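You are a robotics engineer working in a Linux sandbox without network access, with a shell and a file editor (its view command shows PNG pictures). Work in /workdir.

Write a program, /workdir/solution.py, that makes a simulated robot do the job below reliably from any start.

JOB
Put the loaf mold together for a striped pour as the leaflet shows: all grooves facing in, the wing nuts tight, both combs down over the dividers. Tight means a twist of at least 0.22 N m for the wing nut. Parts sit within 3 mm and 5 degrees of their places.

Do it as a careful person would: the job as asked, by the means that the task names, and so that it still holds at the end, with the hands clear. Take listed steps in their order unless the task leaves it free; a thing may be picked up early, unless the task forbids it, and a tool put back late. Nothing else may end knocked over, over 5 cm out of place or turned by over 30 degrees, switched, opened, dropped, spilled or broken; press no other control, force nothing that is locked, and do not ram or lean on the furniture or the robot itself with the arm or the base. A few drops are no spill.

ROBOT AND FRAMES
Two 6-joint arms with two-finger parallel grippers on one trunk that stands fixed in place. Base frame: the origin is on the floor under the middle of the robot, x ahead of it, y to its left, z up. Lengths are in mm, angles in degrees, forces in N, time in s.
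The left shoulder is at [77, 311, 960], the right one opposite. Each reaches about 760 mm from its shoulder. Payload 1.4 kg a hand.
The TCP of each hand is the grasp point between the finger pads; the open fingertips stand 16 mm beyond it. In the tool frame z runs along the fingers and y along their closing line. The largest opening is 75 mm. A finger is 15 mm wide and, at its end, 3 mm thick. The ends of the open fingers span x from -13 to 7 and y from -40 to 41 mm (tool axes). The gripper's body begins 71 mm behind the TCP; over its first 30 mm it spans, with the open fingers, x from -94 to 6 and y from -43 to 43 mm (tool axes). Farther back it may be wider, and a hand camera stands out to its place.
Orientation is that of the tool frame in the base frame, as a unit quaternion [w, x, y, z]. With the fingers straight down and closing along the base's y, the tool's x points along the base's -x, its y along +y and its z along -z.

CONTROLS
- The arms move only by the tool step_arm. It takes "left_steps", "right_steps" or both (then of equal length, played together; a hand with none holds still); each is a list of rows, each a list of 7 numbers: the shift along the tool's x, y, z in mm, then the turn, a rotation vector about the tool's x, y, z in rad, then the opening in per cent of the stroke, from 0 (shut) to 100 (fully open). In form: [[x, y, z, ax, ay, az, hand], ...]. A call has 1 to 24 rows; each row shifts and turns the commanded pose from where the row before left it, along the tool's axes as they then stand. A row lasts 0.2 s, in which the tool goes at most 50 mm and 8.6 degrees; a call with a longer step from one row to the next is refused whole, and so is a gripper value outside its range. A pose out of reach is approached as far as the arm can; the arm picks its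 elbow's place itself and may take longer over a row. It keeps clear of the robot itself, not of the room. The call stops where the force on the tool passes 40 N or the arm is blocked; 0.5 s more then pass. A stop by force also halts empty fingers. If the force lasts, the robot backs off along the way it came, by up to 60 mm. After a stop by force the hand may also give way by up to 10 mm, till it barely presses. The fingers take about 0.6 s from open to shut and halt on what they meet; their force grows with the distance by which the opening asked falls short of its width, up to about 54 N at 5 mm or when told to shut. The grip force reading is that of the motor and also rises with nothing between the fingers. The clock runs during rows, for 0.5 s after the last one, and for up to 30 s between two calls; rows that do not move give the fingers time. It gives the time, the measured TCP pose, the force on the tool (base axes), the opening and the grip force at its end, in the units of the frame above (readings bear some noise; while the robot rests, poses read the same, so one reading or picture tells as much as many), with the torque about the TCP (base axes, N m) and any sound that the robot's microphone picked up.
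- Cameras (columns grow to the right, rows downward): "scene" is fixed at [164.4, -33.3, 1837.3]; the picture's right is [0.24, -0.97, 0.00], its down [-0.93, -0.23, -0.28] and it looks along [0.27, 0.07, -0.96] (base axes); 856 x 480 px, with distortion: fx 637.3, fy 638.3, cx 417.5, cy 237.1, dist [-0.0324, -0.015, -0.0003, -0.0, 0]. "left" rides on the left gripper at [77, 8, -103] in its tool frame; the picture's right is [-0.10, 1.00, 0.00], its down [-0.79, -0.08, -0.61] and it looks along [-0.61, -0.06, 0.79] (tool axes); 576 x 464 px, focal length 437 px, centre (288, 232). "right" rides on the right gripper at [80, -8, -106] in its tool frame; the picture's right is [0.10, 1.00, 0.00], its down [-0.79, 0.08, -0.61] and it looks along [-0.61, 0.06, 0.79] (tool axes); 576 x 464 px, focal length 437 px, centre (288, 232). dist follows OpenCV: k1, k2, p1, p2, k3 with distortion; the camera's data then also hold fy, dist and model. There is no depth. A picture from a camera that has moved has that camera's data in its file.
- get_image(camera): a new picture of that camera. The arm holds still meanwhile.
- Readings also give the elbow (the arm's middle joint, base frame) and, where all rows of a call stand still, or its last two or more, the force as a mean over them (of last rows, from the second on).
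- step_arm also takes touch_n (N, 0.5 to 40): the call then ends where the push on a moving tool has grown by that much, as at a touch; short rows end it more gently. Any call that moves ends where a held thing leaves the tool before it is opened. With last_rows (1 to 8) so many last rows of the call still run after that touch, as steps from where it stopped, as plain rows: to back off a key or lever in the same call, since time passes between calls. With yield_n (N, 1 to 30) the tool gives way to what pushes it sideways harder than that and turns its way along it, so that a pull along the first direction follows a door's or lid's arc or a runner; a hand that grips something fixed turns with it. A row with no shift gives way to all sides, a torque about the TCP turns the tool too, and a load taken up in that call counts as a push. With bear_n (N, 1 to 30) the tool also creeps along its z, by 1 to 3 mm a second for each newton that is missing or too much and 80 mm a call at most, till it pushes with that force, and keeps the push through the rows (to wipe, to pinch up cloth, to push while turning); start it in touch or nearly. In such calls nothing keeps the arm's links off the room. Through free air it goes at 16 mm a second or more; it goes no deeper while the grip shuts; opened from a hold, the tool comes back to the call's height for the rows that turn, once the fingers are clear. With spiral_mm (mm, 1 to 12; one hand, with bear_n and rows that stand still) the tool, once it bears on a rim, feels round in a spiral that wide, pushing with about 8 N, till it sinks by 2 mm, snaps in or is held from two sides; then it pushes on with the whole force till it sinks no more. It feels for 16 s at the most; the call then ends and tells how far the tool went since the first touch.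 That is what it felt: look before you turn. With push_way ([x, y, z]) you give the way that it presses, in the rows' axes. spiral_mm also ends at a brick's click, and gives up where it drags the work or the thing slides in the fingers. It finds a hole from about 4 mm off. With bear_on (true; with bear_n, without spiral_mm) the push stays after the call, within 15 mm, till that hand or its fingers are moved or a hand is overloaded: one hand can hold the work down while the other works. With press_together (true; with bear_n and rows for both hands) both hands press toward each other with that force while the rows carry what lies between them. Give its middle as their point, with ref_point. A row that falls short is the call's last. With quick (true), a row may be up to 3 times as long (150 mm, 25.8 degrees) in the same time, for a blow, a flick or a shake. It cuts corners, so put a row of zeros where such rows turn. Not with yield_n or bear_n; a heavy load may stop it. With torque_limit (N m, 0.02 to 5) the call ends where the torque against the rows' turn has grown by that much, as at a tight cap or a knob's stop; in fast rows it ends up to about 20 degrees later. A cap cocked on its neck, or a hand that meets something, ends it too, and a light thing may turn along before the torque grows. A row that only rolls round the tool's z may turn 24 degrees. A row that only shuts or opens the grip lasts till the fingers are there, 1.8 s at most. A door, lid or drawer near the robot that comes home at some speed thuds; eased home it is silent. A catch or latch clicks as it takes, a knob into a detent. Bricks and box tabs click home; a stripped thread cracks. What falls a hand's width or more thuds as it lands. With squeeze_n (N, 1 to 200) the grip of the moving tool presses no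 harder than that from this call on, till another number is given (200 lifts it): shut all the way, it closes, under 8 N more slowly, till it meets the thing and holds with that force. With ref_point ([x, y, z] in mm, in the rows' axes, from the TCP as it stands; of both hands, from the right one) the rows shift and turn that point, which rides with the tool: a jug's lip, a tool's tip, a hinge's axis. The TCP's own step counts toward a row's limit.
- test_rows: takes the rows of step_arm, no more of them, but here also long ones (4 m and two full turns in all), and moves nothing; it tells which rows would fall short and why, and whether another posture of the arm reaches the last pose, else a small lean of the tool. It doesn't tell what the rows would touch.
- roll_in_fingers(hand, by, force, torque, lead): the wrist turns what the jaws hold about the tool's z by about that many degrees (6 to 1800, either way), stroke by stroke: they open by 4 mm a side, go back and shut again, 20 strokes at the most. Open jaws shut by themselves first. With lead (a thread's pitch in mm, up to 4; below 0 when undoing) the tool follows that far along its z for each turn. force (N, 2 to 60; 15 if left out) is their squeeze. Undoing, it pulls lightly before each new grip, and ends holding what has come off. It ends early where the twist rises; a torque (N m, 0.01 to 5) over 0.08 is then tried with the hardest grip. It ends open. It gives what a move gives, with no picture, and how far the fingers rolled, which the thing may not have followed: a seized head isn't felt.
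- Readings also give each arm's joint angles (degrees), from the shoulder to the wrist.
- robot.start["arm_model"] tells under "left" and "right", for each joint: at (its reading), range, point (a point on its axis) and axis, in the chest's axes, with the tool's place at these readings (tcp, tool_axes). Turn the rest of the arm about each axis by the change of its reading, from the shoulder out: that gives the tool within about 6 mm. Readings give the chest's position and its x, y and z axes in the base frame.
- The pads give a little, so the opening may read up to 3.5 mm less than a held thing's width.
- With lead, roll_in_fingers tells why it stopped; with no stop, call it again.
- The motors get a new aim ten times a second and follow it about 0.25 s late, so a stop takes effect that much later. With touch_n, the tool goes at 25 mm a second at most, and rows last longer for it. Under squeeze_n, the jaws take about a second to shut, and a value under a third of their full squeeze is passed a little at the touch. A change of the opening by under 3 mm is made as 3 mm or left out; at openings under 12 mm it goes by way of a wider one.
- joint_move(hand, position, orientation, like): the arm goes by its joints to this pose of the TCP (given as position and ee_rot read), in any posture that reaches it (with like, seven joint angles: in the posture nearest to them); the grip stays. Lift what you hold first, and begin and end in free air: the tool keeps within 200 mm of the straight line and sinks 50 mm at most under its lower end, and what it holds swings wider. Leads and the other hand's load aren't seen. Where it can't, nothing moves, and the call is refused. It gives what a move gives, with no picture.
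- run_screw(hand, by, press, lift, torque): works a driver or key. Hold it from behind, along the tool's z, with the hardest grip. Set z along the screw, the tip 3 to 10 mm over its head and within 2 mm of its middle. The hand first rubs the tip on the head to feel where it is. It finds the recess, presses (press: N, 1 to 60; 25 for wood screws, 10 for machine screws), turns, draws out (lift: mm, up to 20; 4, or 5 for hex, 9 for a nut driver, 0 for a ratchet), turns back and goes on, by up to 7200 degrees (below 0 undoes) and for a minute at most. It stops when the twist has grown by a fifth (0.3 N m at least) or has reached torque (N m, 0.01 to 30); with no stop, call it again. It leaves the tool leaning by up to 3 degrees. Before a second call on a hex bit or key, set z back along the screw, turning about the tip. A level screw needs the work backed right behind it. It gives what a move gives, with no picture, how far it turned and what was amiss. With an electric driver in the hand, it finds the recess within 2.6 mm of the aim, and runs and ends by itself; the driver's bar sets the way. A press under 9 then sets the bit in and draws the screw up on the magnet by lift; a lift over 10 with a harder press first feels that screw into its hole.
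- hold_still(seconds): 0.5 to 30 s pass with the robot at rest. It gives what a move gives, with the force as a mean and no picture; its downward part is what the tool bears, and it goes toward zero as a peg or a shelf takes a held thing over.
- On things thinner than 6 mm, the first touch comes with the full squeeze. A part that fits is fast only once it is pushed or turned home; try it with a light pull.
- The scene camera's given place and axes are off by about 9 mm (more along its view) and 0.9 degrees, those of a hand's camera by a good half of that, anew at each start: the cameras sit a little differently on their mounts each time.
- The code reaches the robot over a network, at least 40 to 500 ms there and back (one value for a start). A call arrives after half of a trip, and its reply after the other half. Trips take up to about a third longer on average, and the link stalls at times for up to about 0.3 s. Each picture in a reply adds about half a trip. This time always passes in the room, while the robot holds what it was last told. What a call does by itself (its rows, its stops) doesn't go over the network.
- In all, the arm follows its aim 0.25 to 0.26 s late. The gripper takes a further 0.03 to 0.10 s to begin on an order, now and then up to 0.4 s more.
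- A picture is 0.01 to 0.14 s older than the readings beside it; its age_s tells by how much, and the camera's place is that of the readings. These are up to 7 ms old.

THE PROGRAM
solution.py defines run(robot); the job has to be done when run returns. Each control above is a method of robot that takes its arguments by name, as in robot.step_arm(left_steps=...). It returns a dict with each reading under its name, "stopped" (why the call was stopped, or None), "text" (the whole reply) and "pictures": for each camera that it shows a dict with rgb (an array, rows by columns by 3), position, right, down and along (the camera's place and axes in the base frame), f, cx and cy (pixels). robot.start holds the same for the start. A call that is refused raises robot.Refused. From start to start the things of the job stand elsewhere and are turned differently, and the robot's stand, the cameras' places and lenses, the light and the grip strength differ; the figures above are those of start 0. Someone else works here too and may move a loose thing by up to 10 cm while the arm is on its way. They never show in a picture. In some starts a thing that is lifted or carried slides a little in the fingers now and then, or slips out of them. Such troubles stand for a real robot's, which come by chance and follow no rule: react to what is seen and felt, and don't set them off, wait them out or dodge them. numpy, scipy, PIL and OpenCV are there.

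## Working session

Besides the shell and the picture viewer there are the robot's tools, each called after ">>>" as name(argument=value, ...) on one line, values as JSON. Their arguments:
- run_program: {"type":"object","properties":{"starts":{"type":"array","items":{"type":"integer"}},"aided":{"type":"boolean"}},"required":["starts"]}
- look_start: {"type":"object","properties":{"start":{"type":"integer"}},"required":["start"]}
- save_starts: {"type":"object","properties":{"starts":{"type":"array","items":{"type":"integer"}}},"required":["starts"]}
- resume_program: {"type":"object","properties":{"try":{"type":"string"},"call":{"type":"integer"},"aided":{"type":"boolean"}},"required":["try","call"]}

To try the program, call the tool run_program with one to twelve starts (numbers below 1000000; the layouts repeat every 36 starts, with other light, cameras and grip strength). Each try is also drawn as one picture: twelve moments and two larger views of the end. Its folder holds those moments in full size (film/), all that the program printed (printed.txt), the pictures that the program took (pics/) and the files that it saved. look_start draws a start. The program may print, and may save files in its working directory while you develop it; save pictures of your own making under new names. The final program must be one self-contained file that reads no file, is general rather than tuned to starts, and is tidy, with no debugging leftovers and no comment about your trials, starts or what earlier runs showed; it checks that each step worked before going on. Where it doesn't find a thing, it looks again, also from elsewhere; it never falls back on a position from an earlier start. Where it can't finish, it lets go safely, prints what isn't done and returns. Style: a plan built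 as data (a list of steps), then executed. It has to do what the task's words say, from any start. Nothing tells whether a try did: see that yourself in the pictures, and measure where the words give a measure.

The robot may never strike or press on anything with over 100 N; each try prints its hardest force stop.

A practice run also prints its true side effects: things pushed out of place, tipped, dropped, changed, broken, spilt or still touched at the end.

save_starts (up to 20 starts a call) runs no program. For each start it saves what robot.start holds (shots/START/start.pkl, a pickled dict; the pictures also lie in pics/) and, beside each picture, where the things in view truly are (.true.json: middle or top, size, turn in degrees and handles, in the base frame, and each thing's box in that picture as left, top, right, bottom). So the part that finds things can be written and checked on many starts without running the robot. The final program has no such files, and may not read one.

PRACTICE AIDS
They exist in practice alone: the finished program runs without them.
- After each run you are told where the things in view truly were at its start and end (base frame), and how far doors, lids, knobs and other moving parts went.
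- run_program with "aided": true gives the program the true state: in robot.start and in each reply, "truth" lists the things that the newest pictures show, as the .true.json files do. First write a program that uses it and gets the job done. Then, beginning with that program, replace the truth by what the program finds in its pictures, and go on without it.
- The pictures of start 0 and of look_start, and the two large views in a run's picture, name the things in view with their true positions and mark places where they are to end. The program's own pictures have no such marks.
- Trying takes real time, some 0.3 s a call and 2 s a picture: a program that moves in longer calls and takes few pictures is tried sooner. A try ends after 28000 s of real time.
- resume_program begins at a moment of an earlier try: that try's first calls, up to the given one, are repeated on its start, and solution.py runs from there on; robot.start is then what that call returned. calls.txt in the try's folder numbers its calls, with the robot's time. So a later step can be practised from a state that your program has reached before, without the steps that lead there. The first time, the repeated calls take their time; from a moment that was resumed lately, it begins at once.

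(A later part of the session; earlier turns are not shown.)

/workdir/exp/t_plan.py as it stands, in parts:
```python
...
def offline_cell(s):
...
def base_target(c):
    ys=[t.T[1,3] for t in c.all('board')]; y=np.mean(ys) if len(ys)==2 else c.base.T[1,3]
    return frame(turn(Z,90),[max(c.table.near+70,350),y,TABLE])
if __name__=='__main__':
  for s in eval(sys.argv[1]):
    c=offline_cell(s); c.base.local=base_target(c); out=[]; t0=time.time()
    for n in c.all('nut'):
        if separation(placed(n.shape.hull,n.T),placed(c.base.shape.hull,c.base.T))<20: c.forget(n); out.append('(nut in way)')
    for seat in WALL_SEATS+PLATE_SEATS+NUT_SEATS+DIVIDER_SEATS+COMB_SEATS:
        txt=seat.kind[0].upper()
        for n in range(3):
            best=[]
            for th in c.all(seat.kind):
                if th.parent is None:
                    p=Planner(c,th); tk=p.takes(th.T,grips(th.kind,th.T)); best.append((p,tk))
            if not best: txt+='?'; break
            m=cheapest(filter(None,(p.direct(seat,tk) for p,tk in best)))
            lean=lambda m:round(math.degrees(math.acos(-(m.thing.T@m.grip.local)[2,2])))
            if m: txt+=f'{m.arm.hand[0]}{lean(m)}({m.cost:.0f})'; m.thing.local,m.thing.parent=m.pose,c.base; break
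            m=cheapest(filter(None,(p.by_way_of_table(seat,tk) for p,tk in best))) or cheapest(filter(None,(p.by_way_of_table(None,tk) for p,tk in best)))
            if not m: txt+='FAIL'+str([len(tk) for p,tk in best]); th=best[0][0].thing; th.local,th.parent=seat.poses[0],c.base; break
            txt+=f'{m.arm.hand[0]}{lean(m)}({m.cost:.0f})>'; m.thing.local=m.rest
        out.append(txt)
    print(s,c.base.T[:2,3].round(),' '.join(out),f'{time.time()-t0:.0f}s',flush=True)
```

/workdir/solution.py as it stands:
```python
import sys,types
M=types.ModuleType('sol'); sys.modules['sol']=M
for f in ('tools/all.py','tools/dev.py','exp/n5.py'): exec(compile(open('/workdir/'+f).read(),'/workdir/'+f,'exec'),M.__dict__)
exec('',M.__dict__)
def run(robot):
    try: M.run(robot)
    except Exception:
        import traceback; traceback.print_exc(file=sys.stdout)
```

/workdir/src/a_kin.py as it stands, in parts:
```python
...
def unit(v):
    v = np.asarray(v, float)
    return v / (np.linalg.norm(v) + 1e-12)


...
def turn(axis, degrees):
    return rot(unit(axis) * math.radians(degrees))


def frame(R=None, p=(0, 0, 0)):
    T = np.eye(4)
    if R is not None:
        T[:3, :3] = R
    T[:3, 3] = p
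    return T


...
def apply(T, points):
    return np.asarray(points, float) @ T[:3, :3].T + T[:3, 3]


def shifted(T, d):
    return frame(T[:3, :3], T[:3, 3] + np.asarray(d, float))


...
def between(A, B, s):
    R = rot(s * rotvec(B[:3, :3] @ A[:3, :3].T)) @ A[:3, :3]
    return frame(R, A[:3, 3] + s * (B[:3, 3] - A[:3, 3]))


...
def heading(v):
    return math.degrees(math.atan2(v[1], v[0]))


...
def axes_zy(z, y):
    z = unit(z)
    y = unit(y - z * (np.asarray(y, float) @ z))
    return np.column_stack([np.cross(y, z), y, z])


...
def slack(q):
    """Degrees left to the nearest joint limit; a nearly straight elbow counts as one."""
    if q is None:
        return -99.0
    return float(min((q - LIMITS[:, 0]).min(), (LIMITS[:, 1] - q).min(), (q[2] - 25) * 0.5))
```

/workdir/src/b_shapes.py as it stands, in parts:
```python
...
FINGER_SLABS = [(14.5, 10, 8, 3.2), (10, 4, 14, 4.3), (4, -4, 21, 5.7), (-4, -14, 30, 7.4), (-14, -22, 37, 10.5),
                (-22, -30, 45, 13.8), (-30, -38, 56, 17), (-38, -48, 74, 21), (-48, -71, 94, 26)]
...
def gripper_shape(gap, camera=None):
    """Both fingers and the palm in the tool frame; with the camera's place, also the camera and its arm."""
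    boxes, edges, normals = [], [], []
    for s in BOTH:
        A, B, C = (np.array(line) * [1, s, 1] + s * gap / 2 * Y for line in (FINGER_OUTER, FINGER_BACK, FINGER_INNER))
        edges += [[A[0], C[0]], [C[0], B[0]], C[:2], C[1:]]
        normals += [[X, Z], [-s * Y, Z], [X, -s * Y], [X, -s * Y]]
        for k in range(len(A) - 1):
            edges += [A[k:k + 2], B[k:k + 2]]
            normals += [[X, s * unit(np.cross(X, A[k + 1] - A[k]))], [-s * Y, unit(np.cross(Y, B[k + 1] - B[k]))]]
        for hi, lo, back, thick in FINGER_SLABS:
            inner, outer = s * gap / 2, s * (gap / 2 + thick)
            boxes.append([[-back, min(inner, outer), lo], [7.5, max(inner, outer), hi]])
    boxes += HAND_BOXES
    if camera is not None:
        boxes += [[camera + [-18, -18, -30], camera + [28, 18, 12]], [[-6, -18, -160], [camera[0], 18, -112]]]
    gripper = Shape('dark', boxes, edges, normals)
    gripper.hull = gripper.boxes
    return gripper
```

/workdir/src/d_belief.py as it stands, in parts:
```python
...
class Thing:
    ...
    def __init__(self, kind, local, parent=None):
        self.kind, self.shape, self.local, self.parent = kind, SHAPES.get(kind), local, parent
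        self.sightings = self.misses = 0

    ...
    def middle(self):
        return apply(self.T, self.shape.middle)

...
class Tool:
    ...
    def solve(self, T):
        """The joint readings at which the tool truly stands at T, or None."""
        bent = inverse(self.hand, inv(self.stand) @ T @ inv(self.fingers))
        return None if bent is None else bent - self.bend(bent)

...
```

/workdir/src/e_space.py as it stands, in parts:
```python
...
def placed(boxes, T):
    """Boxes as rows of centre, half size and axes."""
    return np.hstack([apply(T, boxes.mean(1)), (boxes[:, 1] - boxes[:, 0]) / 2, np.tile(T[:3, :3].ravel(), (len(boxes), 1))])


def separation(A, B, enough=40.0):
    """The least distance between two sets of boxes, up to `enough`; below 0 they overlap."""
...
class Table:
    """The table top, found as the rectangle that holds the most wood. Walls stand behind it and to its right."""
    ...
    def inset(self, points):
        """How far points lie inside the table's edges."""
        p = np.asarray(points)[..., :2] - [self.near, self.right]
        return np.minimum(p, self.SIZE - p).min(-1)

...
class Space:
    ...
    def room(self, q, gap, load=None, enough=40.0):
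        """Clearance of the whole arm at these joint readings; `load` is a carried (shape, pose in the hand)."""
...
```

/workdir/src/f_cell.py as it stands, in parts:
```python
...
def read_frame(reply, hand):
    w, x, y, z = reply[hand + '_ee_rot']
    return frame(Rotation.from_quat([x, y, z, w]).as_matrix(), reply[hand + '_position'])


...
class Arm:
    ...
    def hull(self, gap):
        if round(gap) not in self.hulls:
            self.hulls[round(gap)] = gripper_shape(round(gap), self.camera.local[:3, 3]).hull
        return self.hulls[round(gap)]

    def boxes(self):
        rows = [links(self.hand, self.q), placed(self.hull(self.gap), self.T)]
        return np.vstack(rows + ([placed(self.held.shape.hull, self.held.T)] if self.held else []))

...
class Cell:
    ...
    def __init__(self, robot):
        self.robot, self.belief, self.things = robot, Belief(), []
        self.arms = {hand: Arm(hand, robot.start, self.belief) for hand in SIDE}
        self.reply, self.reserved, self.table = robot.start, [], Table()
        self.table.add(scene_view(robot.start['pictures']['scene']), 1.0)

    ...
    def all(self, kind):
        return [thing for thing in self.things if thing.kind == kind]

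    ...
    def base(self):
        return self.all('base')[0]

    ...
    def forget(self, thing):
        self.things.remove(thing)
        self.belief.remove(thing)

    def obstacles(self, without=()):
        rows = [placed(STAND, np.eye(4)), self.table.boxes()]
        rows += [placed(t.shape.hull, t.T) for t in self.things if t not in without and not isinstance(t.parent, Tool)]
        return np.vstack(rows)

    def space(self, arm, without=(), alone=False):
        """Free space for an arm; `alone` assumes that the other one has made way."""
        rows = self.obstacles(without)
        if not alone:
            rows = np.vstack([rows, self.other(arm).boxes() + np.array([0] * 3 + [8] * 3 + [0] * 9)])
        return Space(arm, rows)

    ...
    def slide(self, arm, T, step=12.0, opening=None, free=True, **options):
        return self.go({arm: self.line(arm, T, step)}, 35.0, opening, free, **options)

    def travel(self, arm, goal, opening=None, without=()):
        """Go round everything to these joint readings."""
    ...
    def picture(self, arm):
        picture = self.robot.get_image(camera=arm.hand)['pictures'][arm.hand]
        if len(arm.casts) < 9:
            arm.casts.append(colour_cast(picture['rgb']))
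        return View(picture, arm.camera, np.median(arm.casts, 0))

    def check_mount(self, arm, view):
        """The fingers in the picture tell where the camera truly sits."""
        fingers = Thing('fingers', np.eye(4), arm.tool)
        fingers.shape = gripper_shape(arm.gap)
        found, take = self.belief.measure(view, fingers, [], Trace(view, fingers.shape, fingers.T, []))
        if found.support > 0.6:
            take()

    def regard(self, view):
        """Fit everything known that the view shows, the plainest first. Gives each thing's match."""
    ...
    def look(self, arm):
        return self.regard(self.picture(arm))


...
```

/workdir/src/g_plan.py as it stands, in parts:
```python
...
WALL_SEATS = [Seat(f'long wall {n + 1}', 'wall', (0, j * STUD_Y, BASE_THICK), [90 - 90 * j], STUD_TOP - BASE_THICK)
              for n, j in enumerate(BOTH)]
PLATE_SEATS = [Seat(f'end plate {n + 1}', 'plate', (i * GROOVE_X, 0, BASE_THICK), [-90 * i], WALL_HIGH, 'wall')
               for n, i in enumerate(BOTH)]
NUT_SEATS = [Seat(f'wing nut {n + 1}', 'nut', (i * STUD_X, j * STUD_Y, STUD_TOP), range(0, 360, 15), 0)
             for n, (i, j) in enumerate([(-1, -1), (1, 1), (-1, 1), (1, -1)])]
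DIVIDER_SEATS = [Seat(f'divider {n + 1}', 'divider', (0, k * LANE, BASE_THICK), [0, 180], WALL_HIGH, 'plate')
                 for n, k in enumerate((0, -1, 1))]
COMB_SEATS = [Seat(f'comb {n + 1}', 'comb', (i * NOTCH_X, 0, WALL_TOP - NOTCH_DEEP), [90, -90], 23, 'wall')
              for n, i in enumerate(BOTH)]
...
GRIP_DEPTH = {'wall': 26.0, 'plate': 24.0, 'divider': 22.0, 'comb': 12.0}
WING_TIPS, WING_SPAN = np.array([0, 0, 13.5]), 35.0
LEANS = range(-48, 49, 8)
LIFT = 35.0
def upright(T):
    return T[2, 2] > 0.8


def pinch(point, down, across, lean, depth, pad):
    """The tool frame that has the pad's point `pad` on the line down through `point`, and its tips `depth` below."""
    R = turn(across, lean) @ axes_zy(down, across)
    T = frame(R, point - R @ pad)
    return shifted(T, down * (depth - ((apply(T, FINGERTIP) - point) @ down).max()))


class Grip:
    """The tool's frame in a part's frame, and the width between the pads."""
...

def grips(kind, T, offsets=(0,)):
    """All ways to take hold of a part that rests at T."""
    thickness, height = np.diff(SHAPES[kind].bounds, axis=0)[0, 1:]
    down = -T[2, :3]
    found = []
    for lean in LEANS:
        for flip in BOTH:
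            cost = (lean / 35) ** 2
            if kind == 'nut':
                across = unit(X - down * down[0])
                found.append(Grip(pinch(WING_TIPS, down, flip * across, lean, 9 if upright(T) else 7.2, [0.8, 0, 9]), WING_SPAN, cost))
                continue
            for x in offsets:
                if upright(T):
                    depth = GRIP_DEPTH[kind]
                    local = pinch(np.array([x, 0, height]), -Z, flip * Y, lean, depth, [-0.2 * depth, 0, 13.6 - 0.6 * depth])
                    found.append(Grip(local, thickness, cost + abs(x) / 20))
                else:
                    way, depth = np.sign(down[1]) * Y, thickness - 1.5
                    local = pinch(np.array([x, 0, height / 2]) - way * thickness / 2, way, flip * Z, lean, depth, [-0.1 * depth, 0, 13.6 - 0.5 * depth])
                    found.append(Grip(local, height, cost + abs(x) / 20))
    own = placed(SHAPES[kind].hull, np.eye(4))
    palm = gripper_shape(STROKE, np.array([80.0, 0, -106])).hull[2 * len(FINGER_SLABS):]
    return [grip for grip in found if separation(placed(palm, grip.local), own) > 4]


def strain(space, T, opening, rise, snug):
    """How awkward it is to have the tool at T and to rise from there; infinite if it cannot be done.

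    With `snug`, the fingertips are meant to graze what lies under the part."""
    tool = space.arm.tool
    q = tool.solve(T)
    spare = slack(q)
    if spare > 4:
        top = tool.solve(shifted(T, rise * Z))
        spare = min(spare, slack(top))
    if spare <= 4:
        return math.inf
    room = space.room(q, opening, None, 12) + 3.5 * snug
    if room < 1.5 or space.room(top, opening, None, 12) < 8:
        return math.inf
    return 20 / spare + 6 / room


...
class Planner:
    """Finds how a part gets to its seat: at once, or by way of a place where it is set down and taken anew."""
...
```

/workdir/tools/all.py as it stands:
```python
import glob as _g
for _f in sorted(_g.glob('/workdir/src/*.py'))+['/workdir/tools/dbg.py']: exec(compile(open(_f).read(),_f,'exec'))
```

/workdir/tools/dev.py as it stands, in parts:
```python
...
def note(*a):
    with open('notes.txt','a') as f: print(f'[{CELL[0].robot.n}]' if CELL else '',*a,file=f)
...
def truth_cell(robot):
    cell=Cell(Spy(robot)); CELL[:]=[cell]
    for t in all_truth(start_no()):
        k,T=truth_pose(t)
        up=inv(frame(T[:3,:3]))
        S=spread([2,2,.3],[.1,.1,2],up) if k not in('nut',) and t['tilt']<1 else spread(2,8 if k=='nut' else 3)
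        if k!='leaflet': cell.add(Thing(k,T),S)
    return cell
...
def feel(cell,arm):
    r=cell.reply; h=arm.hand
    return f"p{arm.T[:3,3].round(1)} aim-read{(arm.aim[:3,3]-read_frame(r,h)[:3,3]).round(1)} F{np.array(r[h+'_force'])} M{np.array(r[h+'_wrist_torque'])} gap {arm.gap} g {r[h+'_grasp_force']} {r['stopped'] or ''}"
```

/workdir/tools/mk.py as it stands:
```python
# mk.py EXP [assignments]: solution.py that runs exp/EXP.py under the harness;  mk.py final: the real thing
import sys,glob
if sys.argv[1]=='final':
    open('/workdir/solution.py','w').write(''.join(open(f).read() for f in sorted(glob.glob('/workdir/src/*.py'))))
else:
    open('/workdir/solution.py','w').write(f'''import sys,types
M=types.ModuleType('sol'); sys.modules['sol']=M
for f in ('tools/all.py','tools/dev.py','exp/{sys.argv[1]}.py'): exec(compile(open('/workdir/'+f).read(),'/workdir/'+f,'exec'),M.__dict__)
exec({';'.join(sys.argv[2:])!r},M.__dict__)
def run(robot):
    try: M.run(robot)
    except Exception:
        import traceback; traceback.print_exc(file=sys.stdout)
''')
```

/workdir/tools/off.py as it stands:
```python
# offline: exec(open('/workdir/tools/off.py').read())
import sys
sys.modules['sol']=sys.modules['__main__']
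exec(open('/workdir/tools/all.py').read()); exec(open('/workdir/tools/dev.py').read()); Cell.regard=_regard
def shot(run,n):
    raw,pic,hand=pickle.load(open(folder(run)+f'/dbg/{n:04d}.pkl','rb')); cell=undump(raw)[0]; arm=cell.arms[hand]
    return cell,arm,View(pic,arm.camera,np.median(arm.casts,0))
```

```bash
cd /workdir; cat > tools/sub.py <<'E'
def sub(f,a,b):
    f='/workdir/'+f if not f.startswith('/') else f
    s=open(f).read(); assert s.count(a)==1,(f,a[:80],s.count(a)); open(f,'w').write(s.replace(a,b))
E
python - <<'E'
exec(open('/workdir/tools/sub.py').read())
sub('src/b_shapes.py',"""    gripper.hull = gripper.boxes
""","""    gripper.hull = gripper.boxes.copy()
    for fingers in np.split(gripper.hull[:2 * len(FINGER_SLABS)], 2):
        fingers[:, 0, 0], fingers[0, 1, 2] = [-5.1, *fingers[:-1, 0, 0]], 13.6
""")
sub('src/g_plan.py',"3.5 * snug","3 * snug")
E
cat > exp/t_p2.py <<'E'
__name__='x'
exec(open('/workdir/exp/t_plan.py').read().replace("sys.modules","sys.modules"))
c=offline_cell(int(sys.argv[1])); c.base.local=base_target(c)
for n in c.all('nut'):
    p=Planner(c,n); print(n.middle, 'top toward',heading(n.T[:3,2]))
    for a in c.arms.values():
        for g in grips('nut',n.T):
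            T=n.T@g.local; q=a.tool.solve(T)
            if slack(q)>4: print('   ',a.hand[0],'alpha %.0f'%math.degrees(math.asin(-g.local[2,2])),'camz %.0f'%(T[2,0]*100),'slack %.0f'%slack(q),'room %.1f'%p.spaces[a].room(q,g.opening,None,12))
E
python exp/t_p2.py 0
```

```text
[ 496.  -351.   747.5] top toward -56.000000000034
    r alpha -48 camz -74 slack 45 room -10.0
    r alpha -40 camz -64 slack 42 room -3.2
    r alpha -32 camz -53 slack 39 room -0.1
    r alpha -24 camz -41 slack 36 room -0.0
    r alpha -16 camz -28 slack 32 room 0.1
    r alpha -8 camz -14 slack 28 room 0.2
    r alpha 0 camz 0 slack 23 room 0.3
    r alpha 8 camz 14 slack 16 room 0.3
    r alpha 16 camz 28 slack 8 room 0.3
[ 321.  -348.   747.5] top toward -14.000000000075998
    r alpha -40 camz -64 slack 9 room -9.5
    r alpha -32 camz -53 slack 17 room -10.4
    r alpha -24 camz -41 slack 25 room -0.0
    r alpha -16 camz -28 slack 34 room 0.1
    r alpha -8 camz -14 slack 42 room 0.2
    r alpha 0 camz 0 slack 49 room 0.3
    r alpha 8 camz 14 slack 45 room 0.3
    r alpha 16 camz 28 slack 40 room -0.9
    r alpha 24 camz 41 slack 30 room -2.5
    r alpha 32 camz 53 slack 19 room -4.3
    r alpha 40 camz 64 slack 9 room -6.1
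[ 642.  -183.   747.5] top toward 159.00000000011102
    r alpha 48 camz -74 slack 26 room -44.6
    r alpha 40 camz -64 slack 20 room -36.7
    r alpha 32 camz -53 slack 12 room -30.3
[ 324.  -178.   747.5] top toward -17.000000000073015
    l alpha -48 camz -74 slack 30 room -6.9
    l alpha -40 camz -64 slack 26 room -3.3
    l alpha -32 camz -53 slack 20 room -1.8
    l alpha -24 camz -41 slack 14 room -1.6
    r alpha -48 camz -74 slack 20 room -7.4
    r alpha -40 camz -64 slack 24 room -5.1
    r alpha -32 camz -53 slack 29 room -6.4
    r alpha -24 camz -41 slack 35 room -1.6
    r alpha -16 camz -28 slack 41 room -1.3
    r alpha -8 camz -14 slack 48 room -5.2
    r alpha 0 camz 0 slack 47 room -10.2
    r alpha 8 camz 14 slack 43 room -30.2
    r alpha 16 camz 28 slack 39 room -43.1
    r alpha 24 camz 41 slack 33 room -43.1
    r alpha 32 camz 53 slack 23 room -43.1
    r alpha 40 camz 64 slack 13 room -43.1
```

```bash
cd /workdir; python - <<'E'
s=open('src/g_plan.py').read()
head=s[:s.index("def grips(kind")]
head=head.replace("""WING_TIPS, WING_SPAN = np.array([0, 0, 13.5]), 35.0
""","""# Lines across a wing nut that the pads can pinch: between its tips, from a tip to the hub's foot, and along the hub.
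NUT_CHORDS = np.array([[[-17.5, 0, 13.5], [17.5, 0, 13.5]], [[-7.5, 0, 0], [16.2, 0, 18.2]], [[-16.2, 0, 18.2], [7.5, 0, 0]],
                       [[0, 0, 0], [0, 0, 17]]])
""").replace('''def pinch(point, down, across, lean, depth, pad):
    """The tool frame that has the pad's point `pad` on the line down through `point`, and its tips `depth` below."""
    R = turn(across, lean) @ axes_zy(down, across)
''','''def pinch(point, down, across, lean, depth, pad, cant=0):
    """The tool frame that has the pad's point `pad` on the line down through `point`, and its tips `depth` below."""
    R = turn(np.cross(across, down), cant) @ turn(across, lean) @ axes_zy(down, across)
''').replace("LEANS = range(-48, 49, 8)","LEANS = range(-44, 45, 4)")
body='''def grips(kind, T, rough=False):
    """The ways to take hold of a part that rests at T; `rough` ones serve only to fetch it."""
    length, thickness, height = np.diff(SHAPES[kind].bounds, axis=0)[0]
    down = -T[2, :3]
    holds = []
    if kind == 'nut':
        for k, (a, b) in enumerate(NUT_CHORDS[:4 if rough and not upright(T) else 1]):
            across = unit(b - a - down * ((b - a) @ down))
            for cant in (-14, 0, 14) if rough else (0,):
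                width = np.linalg.norm(b - a)
                depth = (9 if upright(T) else 7.2) - width / 2 * abs(math.sin(math.radians(cant)))
                holds.append(((a + b) / 2, down, across, depth, [0.8, 0, 9], cant, width, 0.7 * k + abs(cant) / 6))
    for x in () if kind == 'nut' else length * np.array([-0.3, -0.15, 0, 0.15, 0.3] if rough else [0]):
        if upright(T):
            depth = GRIP_DEPTH[kind]
            holds.append(([x, 0, height], -Z, Y, depth, [-0.2 * depth, 0, 13.6 - 0.6 * depth], 0, thickness, abs(x) / 10))
        else:
            side, depth = np.sign(down[1]), thickness - 1.5
            holds.append(([x, -side * thickness / 2, height / 2], side * Y, Z, depth, [-0.1 * depth, 0, 13.6 - 0.5 * depth], 0, height, abs(x) / 10))
    found = [Grip(pinch(np.array(point), way, flip * across, lean, depth, pad, cant), width, cost + (lean / 35) ** 2)
             for point, way, across, depth, pad, cant, width, cost in holds for lean in LEANS for flip in BOTH if width < STROKE]
    own = placed(SHAPES[kind].hull, np.eye(4))
    palm = gripper_shape(STROKE, np.array([80.0, 0, -106])).hull[2 * len(FINGER_SLABS):]
    return [grip for grip in found if separation(placed(palm, grip.local), own) > 4]


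def strain(space, T, opening, rise, snug):
    """How awkward it is to have the tool at T and to rise from there; infinite if it cannot be done.

    With `snug`, the fingertips are meant to graze what lies under the part."""
    tool = space.arm.tool
    q = tool.solve(T)
    spare = slack(q)
    if spare > 4:
        top = tool.solve(shifted(T, rise * Z))
        spare = min(spare, slack(top))
    if spare <= 4:
        return math.inf
    if snug:
        if space.room(q, opening, None, 0) < -1:
            return math.inf
        q = tool.solve(shifted(T, 5 * Z))
    room = space.room(q, opening, None, 12)
    if room < 2.5 or space.room(top, opening, None, 12) < 8:
        return math.inf
    return 20 / spare + 6 / room


class Move:
    """One arm takes a part with one grip and lets it go at `pose`, from where it comes to `rest`."""

    def __init__(self, cost, arm, thing, grip, pose, rest=None):
        self.cost, self.arm, self.thing, self.grip, self.pose, self.rest = cost, arm, thing, grip, pose, rest


def cheapest(moves):
    return min((move for move in moves if move and move.cost < math.inf), key=lambda move: move.cost, default=None)


class Planner:
    """Finds how a part gets to its seat: at once, or by way of places where it is set down and taken anew."""

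    def __init__(self, cell, thing):
        self.cell, self.thing, self.kind = cell, thing, thing.kind
        self.spaces = {arm: cell.space(arm, [thing], alone=True) for arm in cell.arms.values()}
        self.obstacles = np.vstack([cell.obstacles([thing])] + cell.reserved)
        self.takes = self.ways_to_take(grips(self.kind, thing.T))

    def strain_at(self, arm, grip, T, rise=LIFT):
        return strain(self.spaces[arm], T @ grip.local, grip.opening, rise, self.kind == 'nut' or not upright(T))

    def ways_to_take(self, choice):
        T = self.thing.T
        moves = [Move(grip.cost + self.strain_at(arm, grip, T) + self.cell.rng.uniform(0, self.thing.failures), arm, self.thing, grip, T)
                 for arm in self.spaces for grip in choice]
        return sorted((move for move in moves if move.cost < math.inf), key=lambda move: move.cost)

    def into_seat(self, arm, grip, seat, cost=0.0):
        """The easiest of a seat's poses for this grip; that pose is given in the base's frame."""
        base, steepness = self.cell.base.T, -grip.local[2, 2]
        return cheapest(Move(cost + 4 * (1 - steepness) + self.strain_at(arm, grip, base @ pose, seat.entry + 15), arm, self.thing, grip, pose)
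                        for pose in seat.poses if steepness > 0.65)

    def direct(self, seat):
        return cheapest(self.into_seat(take.arm, take.grip, seat, take.cost) for take in self.takes)

    def free_place(self, attitude):
        """A random pose in this attitude on the table or on a board, and a cost for its nearness to things; or None."""
        table, shape, rng = self.cell.table, SHAPES[self.kind], self.cell.rng
        T = frame(turn(Z, rng.uniform(0, 360)) @ attitude, [*rng.uniform([max(table.near, 230), max(table.right, -520)], [600, 560]), 0])
        corners = apply(T, shape.corners)
        if table.inset(corners).min() < (22 if self.kind == 'nut' else 8):
            return None
        floor = TABLE + BOARD_THICK * any((np.abs(apply(inv(board.T), corners)[:, :2]) < board.shape.bounds[1, :2] - 6).all()
                                         for board in self.cell.all('board'))
        T[2, 3] = floor + (HUB_RADIUS if self.kind == 'nut' and not upright(T) else -corners[:, 2].min())
        higher = self.obstacles[:, 2] + (np.abs(self.obstacles[:, 12:]) * self.obstacles[:, 3:6]).sum(1) > floor + 4
        room = separation(placed(shape.hull, T), self.obstacles[higher])
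        return None if room < 14 else (T, 25 / room + np.linalg.norm(T[:2, 3] - self.cell.base.T[:2, 3]) / 400)

    def set_down(self, take, rest):
        """The cheapest way to leave the part at `rest`. A nut that is let go tipped falls upright."""
        moves = []
        for tip in (-28, -18, 0, 18, 28) if self.kind == 'nut' and upright(rest) and not upright(take.pose) else (0,):
            pose = shifted(rest @ frame(turn(X, tip)), HUB_RADIUS * abs(math.sin(math.radians(tip))) * Z)
            steepness = -(pose @ take.grip.local)[2, 2]
            if steepness > 0.68:
                cost = take.cost + (tip / 22) ** 2 + 3 * (1 - steepness) + self.strain_at(take.arm, take.grip, pose)
                moves.append(Move(cost, take.arm, self.thing, take.grip, pose, rest))
        return cheapest(moves)

    def to_table(self, takes, attitude, onward):
        """The best move to a free place at which one of the `onward` moves can take over."""
        moves = []
        for _ in range(1500 if takes and onward else 0):
            rest, cost = self.free_place(attitude) or (None, math.inf)
            cost += first_finite(move.cost + self.strain_at(move.arm, move.grip, rest) for move in onward if rest is not None)
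            move = cost < math.inf and next(filter(None, (self.set_down(take, rest) for take in takes)), None)
            if move:
                move.cost += cost
                moves.append(move)
                if len(moves) == 30:
                    break
        return cheapest(moves)

    def regrip(self, seat):
        """Stand the part where it can be taken to its seat from."""
        onward = [self.into_seat(arm, grip, seat, grip.cost) for arm in self.spaces for grip in grips(self.kind, np.eye(4))[::3]]
        takes = [take for take in self.takes if -take.grip.local[2, 2] > 0.25]
        return self.to_table(takes, np.eye(3), sorted(filter(None, onward), key=lambda move: move.cost))

    def fetch(self):
        """Bring the part, held anyhow, to an open place where it is easy to take from its top."""
        attitude = np.eye(3) if upright(self.thing.T) else self.thing.T[:3, :3]
        choice = grips(self.kind, frame(attitude))
        if self.kind == 'nut':
            choice = [grip for grip in choice if -grip.local[2, 2] > 0.5]
        onward = [Move(grip.cost, arm, self.thing, grip, None) for arm in self.spaces for grip in choice]
        return self.to_table(self.ways_to_take(grips(self.kind, self.thing.T, rough=True))[:25], attitude, sorted(onward, key=lambda move: move.cost))


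def first_finite(costs):
    return next((cost for cost in costs if cost < math.inf), math.inf)
'''
open('src/g_plan.py','w').write(head+body)
exec(open('/workdir/tools/sub.py').read())
sub('src/d_belief.py',"self.sightings = self.misses = 0","self.sightings = self.misses = self.failures = 0")
sub('src/f_cell.py',"self.reply, self.reserved, self.table = robot.start, [], Table()","self.reply, self.reserved, self.table, self.rng = robot.start, [], Table(), np.random.default_rng(0)")
s=open('exp/t_plan.py').read()
s=s[:s.index("if __name__")]+'''if __name__=='__main__':
  for s in eval(sys.argv[1]):
    c=offline_cell(s); B=base_target(c); out=[]; t0=time.time()
    c.reserved=[placed(c.base.shape.hull,between(c.base.T,B,u)) for u in (0,.5,1)]
    lean=lambda m:round(math.degrees(math.acos(min(1,-(m.thing.T@m.grip.local)[2,2]))))
    show=lambda m:f'{m.arm.hand[0]}{lean(m)}({m.cost:.0f})'
    for n in c.all('nut')+c.all('wall'):
        if separation(placed(n.shape.hull,n.T),np.vstack(c.reserved))<8:
            m=Planner(c,n).fetch()
            if m: out.append('clear:'+show(m)); n.local=m.rest
            else: out.append('clearFAIL'); c.forget(n)
    c.base.local=B; c.reserved=[]
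    for seat in WALL_SEATS+PLATE_SEATS+NUT_SEATS+DIVIDER_SEATS+COMB_SEATS:
        txt=seat.kind[0].upper()
        for n in range(4):
            P=[Planner(c,th) for th in c.all(seat.kind) if th.parent is None]
            if not P: txt+='?'; break
            m=cheapest(p.direct(seat) for p in P)
            if m: txt+=show(m); m.thing.local,m.thing.parent=m.pose,c.base; break
            m=cheapest(p.regrip(seat) for p in P); sep='>'
            if not m: m=cheapest(p.fetch() for p in P); sep='~'
            if not m or n==3: th=P[0].thing; txt+='FAIL'+str(th.middle.round()); th.local,th.parent=seat.poses[0],c.base; break
            txt+=show(m)+sep; m.thing.local=m.rest
        out.append(txt)
    print(s,c.base.T[:2,3].round(),' '.join(out),f'{time.time()-t0:.0f}s',flush=True)
'''
open('exp/t_plan.py','w').write(s)
E
export OMP_NUM_THREADS=1 OPENBLAS_NUM_THREADS=1; (timeout 570 python exp/t_plan.py 'range(0,36,2)' > /tmp/p0 2>&1 & timeout 570 python exp/t_plan.py 'range(1,36,2)' > /tmp/p1 2>&1; wait); sort -n /tmp/p0 /tmp/p1
```

```text
0 [350.  91.] Wl12(3) Wl16(3) Pl12(2) Pl20(7)>l4(2) Nr16(14)>r4(3) Nr0(9)~r44(7) Nr12(10)~r24(10)>r4(2) NFAIL[ 642. -183.  748.] Dr24(3) Dr24(4) Dr20(4) Cr16(4) Cr28(5) 13s
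1 [350. -63.] clear:r0(8) Wl24(4) Wl16(11)>r4(4) Pl44(7) Pl12(7)>l4(3) Nr16(10)>r4(2) Nr16(9)>l8(2) NFAIL[ 421. -236.  742.] NFAIL[ 362. -494.  742.] Dr12(3) Dr12(3) Dr8(3) Cr12(3) Cr16(3) 11s
2 [350. 140.] Wl8(2) Wl4(3) Pl8(2) Pl8(6)>l4(2) Nr4(9)~r44(7) NFAIL[ 269. -295.  742.] NFAIL[230. -41. 748.] N? Dl20(3) Dl28(5) Dr28(4) Cr24(4) Cr40(8) 6s
3 [350.   6.] Wl16(3) Wl12(2) Pl24(3) Pl20(7)>l4(2) Nr44(6) Nr20(10)>r0(3) Nr28(10)>r12(3) Nr32(10)~r44(7) Dr12(3) Dr16(4) Dr12(3) Cr16(4) Cr16(4) 11s
4 [400.  53.] Wl20(3) Wl20(10)~l24(10)~l20(10)~FAIL[473. 538. 751.] Pl20(3) Pl28(7)>l4(3) Nr8(9)~r44(6) Nr28(11)~r24(11)>r20(3) NFAIL[ 621. -388.  742.] NFAIL[ 471. -392.  742.] Dr24(4) Dr28(5) Dr24(4) Cr20(4) Cr28(5) 14s
5 [350. 127.] clear:l4(7) Wl12(3) Wl12(3) Pl12(2) Pl20(7)>l4(2) Nl44(6) Nr44(8) Nr16(10)>r4(2) Nr0(8)~r16(12)>r40(5) Dr28(4) Dr32(5) Dr28(5) Cr20(4) Cr36(7) 8s
6 [350. 135.] clear:l4(8) Wl8(3) Wl0(3) Pl12(2) Pl12(6)>l8(2) Nr44(7) Nl20(10)>l0(2) Nr16(13)>r8(2) NFAIL[272. -76. 742.] Dr28(4) Dl28(5) Dr28(4) Cr24(4) Cr40(7) 9s
7 [350.   0.] Wl16(3) Wl12(2) Pl24(4) Pl12(6)>l4(3) Nr8(9)~r44(6) Nr28(12)~r20(10)>r8(3) NFAIL[ 282. -390.  742.] NFAIL[ 407. -179.  742.] Dr12(3) Dr12(3) Dr12(3) Cr12(3) Cr16(4) 12s
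8 [350.  -4.] clear:l4(8) Wl16(3) Wl12(2) Pl24(4) Pl4(6)>l4(2) Nr44(6) Nl44(6) Nr8(9)~r44(6) NFAIL[ 215. -221.  748.] Dr12(3) Dr12(3) Dr12(3) Cr12(3) Cr16(4) 6s
9 [350.  96.] Wl8(3) Wl8(7)>l0(3) Pl8(2) Pl8(6)>l4(2) Nr20(9)~r16(10)>r4(3) Nr24(10)~r16(11)>r24(4) NFAIL[ 197. -148.  748.] NFAIL[213.   7. 748.] Dr24(3) Dr24(4) Dr20(4) Cr16(4) Cr28(5) 16s
10 [350.  41.] clear:l4(8) clear:l0(8) clear:r4(8) Wl12(3) Wl12(2) Pl16(3) Pl20(7)>l4(2) Nl44(6) Nl44(6) Nr44(6) Nr8(8)~r44(8) Dr16(3) Dr20(4) Dr16(4) Cr16(4) Cr20(4) 6s
11 [400. 112.] clear:l8(8) Wl16(3) Wl28(11)>l8(4) Pl16(3) Pl28(8)>l8(2) Nr16(11)>r24(3) Nl0(7)~l44(5) Nr20(9)~r16(9)>r4(3) NFAIL[ 389. -116.  748.] Dr32(4) Dr36(6) Dr32(5) Cr24(5) Cr40(7) 12s
12 [350.  60.] clear:l4(7) clear:r0(8) Wl12(3) Wl12(2) Pl12(3) Pl12(6)>l4(2) Nr44(7) Nl4(7)~l44(6) Nr0(10)~r16(10)>r0(2) NFAIL[ 391. -400.  742.] Dr16(3) Dr20(4) Dr16(4) Cr16(4) Cr20(4) 10s
13 [350. -11.] clear:r8(7) Wl16(3) Wl8(7)~l8(8)~l12(7)~FAIL[429. 505. 751.] Pl28(4) Pl20(7)>l4(2) Nr44(6) Nr16(9)>r0(2) NFAIL[ 605. -445.  742.] N? Dr16(3) Dr16(4) Dr16(3) Cr16(4) Cr16(4) 7s
14 [400. -10.] clear:l20(9) clear:l8(8) Wl28(4) Wl16(3) Pl36(5) Pl28(8)>l8(2) Nr44(6) Nl44(6) Nr44(6) Nl44(6) Dr20(3) Dr20(4) Dr20(4) Cr20(4) Cr24(4) 3s
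15 [400.   2.] clear:r12(8) Wl24(4) Wl28(4) Pl32(4) Pl28(8)>l8(3) Nr16(10)>r4(3) Nr24(11)>r4(3) NFAIL[ 373. -399.  742.] NFAIL[ 636. -437.  742.] Dr20(3) Dr24(4) Dr20(4) Cr20(4) Cr24(4) 10s
16 [350.  44.] Wl12(3) WFAIL[363. 263. 783.] Pl12(3) Pl12(6)>l4(2) Nr44(7) Nr44(6) Nr16(10)>r8(2) Nr12(9)~r16(11)>r28(4) Dr16(3) Dr16(4) Dr12(3) Cr12(3) Cr20(4) 6s
17 [350. -20.] clear:l16(8) Wl16(3) Wl12(3) Pl32(4) Pl4(6)>l8(2) Nl16(10)>l24(4) Nr4(8)~r28(10)>r0(2) NFAIL[ 190. -269.  748.] NFAIL[ 196. -114.  748.] Dr12(2) Dr12(3) Dr8(3) Cr12(3) Cr12(3) 12s
18 [350. -60.] clear:r0(8) Wl24(4) Wl16(3) Pl44(6) Pl20(7)>l8(2) Nr44(6) Nr44(7) Nr0(9)~r44(5) Nr12(9)~r44(6) Dr12(3) Dr12(3) Dr12(3) Cr16(3) Cr16(4) 7s
19 [350.  40.] clear:r0(8) Wl12(3) Wl12(2) Pl16(3) Pl20(7)>l4(2) Nr44(6) Nr16(10)>l4(3) Nr8(8)~r16(10)>r8(2) Nr0(9)~r44(7) Dr16(3) Dr20(4) Dr16(4) Cr16(4) Cr20(4) 11s
20 [350. -40.] Wl20(3) Wl12(2) Pl32(5) Pl4(6)>l8(2) Nr16(10)>r0(3) Nr16(10)>l4(2) NFAIL[ 297. -472.  750.] NFAIL[ 223. -322.  742.] Dr12(2) Dr12(3) Dr8(3) Cr12(3) Cr12(3) 12s
21 [400.  92.] Wl16(3) Wl32(7)~l20(8) Pl16(3) Pl28(8)>l4(3) Nr44(6) Nr44(11) Nr24(11)>r0(2) NFAIL[ 388. -178.  742.] Dr32(4) Dr36(5) Dr28(5) Cr24(5) Cr36(6) 5s
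22 [350. -28.] Wl20(3) Wl12(2) Pl32(4) Pl4(6)>l8(2) Nr16(10)>r8(2) Nr8(8)~r44(5) Nr4(8)~r44(6) Nr4(10)~r44(7) Dr12(3) Dr16(3) Dr12(3) Cr12(3) Cr16(4) 13s
23 [400.  92.] clear:r12(8) Wl16(4) Wl36(11)>l8(4) Pl16(3) Pl28(8)>l8(2) Nr44(6) Nr16(12)>r28(4) Nr4(8)~r44(6) NFAIL[ 375. -247.  742.] Dr32(4) Dr36(5) Dr28(5) Cr24(5) Cr36(6) 7s
24 [350. 155.] clearFAIL clear:l0(8) Wl8(3) Wl8(2) Pl8(2) Pl8(6)>l4(2) Nl16(10)>l0(2) Nr0(8)~r16(11)>l0(3) Nr0(8)~r16(10)>r0(2) N? Dl20(3) Dl28(5) Dr28(5) Cr28(5) Cr4(7)>l16(4) 15s
25 [350. -22.] Wl16(3) Wl8(2) Pl32(4) Pl4(6)>l8(2) Nr44(7) Nr16(9)>l4(2) Nr16(10)>r0(2) NFAIL[ 226. -382.  748.] Dr12(2) Dr12(3) Dr8(3) Cr12(3) Cr12(3) 9s
26 [400. -10.] clear:r0(8) clear:l16(9) Wl28(4) Wl20(3) Pl36(5) Pl28(8)>l8(3) Nr44(6) Nl44(6) Nr44(6) Nr16(11)>r28(4) Dr20(3) Dr20(4) Dr20(4) Cr20(4) Cr24(4) 5s
27 [350.  46.] clear:r4(8) Wl12(3) Wl8(3) Pl12(3) Pl12(6)>l4(2) Nr44(7) Nr12(8)~r44(6) Nr12(8)~r44(6) N? Dr16(3) Dr20(4) Dr12(3) Cr16(4) Cr20(4) 6s
28 [350. -16.] clear:l4(8) clear:r0(8) Wl12(11)>r20(3) Wl16(3) Pl28(4) Pl20(7)>l4(3) Nr44(6) Nl16(9)>l4(2) Nr24(10)>r0(2) Nr16(12)>r20(3) Dr16(3) Dr16(4) Dr16(3) Cr16(4) Cr16(4) 15s
29 [350.   2.] Wl16(3) Wl0(10)>l8(2) Pl24(4) Pl4(6)>l4(2) Nr16(10)>r0(2) Nr16(10)>r0(3) Nr28(13)~r44(6) NFAIL[ 481. -440.  742.] Dr12(2) Dr12(3) Dr12(3) Cr12(3) Cr16(4) 12s
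30 [350.  51.] Wl12(3) Wl12(2) Pl16(3) Pl0(6)>l4(2) Nr16(11)>r16(3) Nr4(8)~r44(7) Nr4(9)~r44(6) N? Dr16(3) Dr20(4) Dr12(3) Cr12(3) Cr20(4) 7s
31 [350.  84.] Wl4(11)>l16(3) Wl16(3) Pl12(3) Pl20(7)>l4(2) Nr12(8)~r44(6) Nr8(9)~r44(7) NFAIL[ 322. -275.  742.] N? Dr20(3) Dr24(4) Dr20(4) Cr16(4) Cr24(5) 8s
32 [350. -62.] clear:r8(8) clear:r0(9) Wl24(4) Wl4(11)>l12(3) Pl44(6) Pl12(6)>l8(2) Nr44(6) Nr44(5) NFAIL[ 393. -225.  742.] NFAIL[ 272. -422.  742.] Dr12(2) Dr12(3) Dr8(3) Cr12(3) Cr12(3) 6s
33 [400.  40.] Wl20(3) Wl32(11)~l28(9)~l16(9)~FAIL[470. 538. 751.] Pl24(4) Pl28(8)>l4(3) Nr16(12)>r16(3) Nr8(9)~r16(10)>r20(3) NFAIL[ 657. -116.  748.] NFAIL[ 372. -380.  742.] Dr24(4) Dr28(5) Dr24(4) Cr20(4) Cr24(5) 13s
34 [350. 111.] clear:l0(9) clear:r16(6) Wl12(3) Wr16(3) Pl12(2) Pl12(6)>l4(2) Nl44(5) Nr0(8)~r44(7) Nr20(9)~r44(6) Nr12(10)~r20(13)>r40(5) Dr24(4) Dr28(5) Dr24(4) Cr20(4) Cr32(6) 14s
35 [422.  71.] Wl24(5) Wl36(8)~l20(8)~l20(7)~FAIL[524. 432. 783.] Pl24(3) Pl28(7)>l8(3) Nr0(8)~r44(6) Nr16(8)~r44(7) Nr4(8)~r44(6) NFAIL[ 422. -398.  742.] Dr32(4) Dr36(5) Dr28(5) Cr24(5) Cr32(6) 18s
```

```bash
cd /workdir; cat > exp/h1.py <<'E'
exec(open('/workdir/exp/nlib.py').read())
def run(robot):
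    cell=truth_cell(robot); L=cell.arms['left']
    v=cell.picture(L); cell.check_mount(L,v); cell.regard(v)
    note('camera',L.camera.local[:3,3])
    def probe(P,az,lean,roll):
        R=turn(Z,az)@turn(Y,-lean)@TOOL_DOWN@turn(Z,roll); T=frame(R,[*P,TABLE]); 
        low=min(r[2]-np.abs(r[12:])@r[3:6] for r in placed(L.hull(40),T))-TABLE
        T=shifted(T,(-low+12)*Z); q=L.tool.solve(T)
        if slack(q)<2: note(az,lean,roll,'unreachable',q); return
        cell.travel(L,q,40); cell.look(L)
        for k in range(4):
            st=cell.slide(L,shifted(L.T,-18*Z),step=3,free=False)
            if cell.reply['left_force'][2]>2.5 or st or (read_frame(cell.reply,'left')[2,3]-L.aim[2,3])>7: break
        T=L.T; h=placed(L.hull(40),T); lows=np.array([r[2]-np.abs(r[12:])@r[3:6] for r in h])-TABLE
        note(f'lean {lean} roll {roll} up-in-tool {T[2,:3]} tcp height {T[2,3]-TABLE:.1f} model lows fingers {lows[:-4].min():.1f} rest {lows[-4:]}',feel(cell,L),[l for l in cell.reply['text'].split('\n') if 'lean' in l or 'touch' in l])
        cell.slide(L,shifted(L.T,30*Z))
    for lean in (0,40,48,56,64): probe([425,0],-40,lean,0)
    for lean in (-36,-44,-52): probe([300,150],-32,lean,0)
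    for lean in (40,55): probe([425,0],-40,lean,90); probe([425,0],-40,lean,-90)
E
python tools/mk.py h1
```

```text
(no output)
```

>>> run_program(starts=[19], aided=true)

```text
start 19: the program ran to its end; ended at 73 s after 46 calls; force stops 0; side effects: none; picture: runs/014_start19/film.png
truly, at the start (base frame, mm): mold base middle [530.0, 30.0, 789.0], turned -91.0 degrees; long wall middle [426.0, 449.0, 783.0], turned -161.0 degrees; grooved end plate middle [546.0, 295.0, 783.0], turned -90.0 degrees; long wall middle [481.0, 368.0, 783.0], turned 0.0 degrees; grooved end plate middle [416.0, 295.0, 783.0], turned -90.0 degrees; divider middle [506.0, -163.0, 790.0], turned 0.0 degrees; divider middle [506.0, -203.0, 790.0], turned 0.0 degrees; divider middle [506.0, -243.0, 790.0], turned 0.0 degrees; spacer comb middle [521.0, -300.0, 767.0], turned -90.0 degrees; spacer comb middle [521.0, -345.0, 767.0], turned -90.0 degrees; wing nut middle [312.0, -101.0, 747.0], turned 26.0 degrees; wing nut middle [366.0, -372.0, 755.0], turned 0.0 degrees; wing nut middle [302.0, -248.0, 747.0], turned 79.0 degrees; wing nut middle [493.0, -398.0, 747.0], turned 139.0 degrees; mold divider board middle [481.0, -260.0, 754.0], turned -90.0 degrees; mold wall board middle [481.0, 340.0, 750.0], turned -90.0 degrees
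truly, at the end (base frame, mm): mold base middle [530.0, 30.0, 789.0], turned -91.0 degrees; long wall middle [426.0, 449.0, 783.0], turned -161.0 degrees; grooved end plate middle [546.0, 295.0, 783.0], turned -90.0 degrees; long wall middle [481.0, 368.0, 783.0], turned 0.0 degrees; grooved end plate middle [416.0, 295.0, 783.0], turned -90.0 degrees; divider middle [506.0, -163.0, 790.0], turned 0.0 degrees; divider middle [506.0, -203.0, 790.0], turned 0.0 degrees; divider middle [506.0, -243.0, 790.0], turned 0.0 degrees; spacer comb middle [521.0, -300.0, 767.0], turned -90.0 degrees; spacer comb middle [521.0, -345.0, 767.0], turned -90.0 degrees; wing nut middle [312.0, -101.0, 747.0], turned 26.0 degrees; wing nut middle [366.0, -372.0, 755.0], turned 0.0 degrees; wing nut middle [302.0, -248.0, 747.0], turned 79.0 degrees; wing nut middle [493.0, -398.0, 747.0], turned 139.0 degrees; mold divider board middle [481.0, -260.0, 754.0], turned -90.0 degrees; loaf mold leaflet middle [774.0, 64.0, 873.0], turned -85.0 degrees
```

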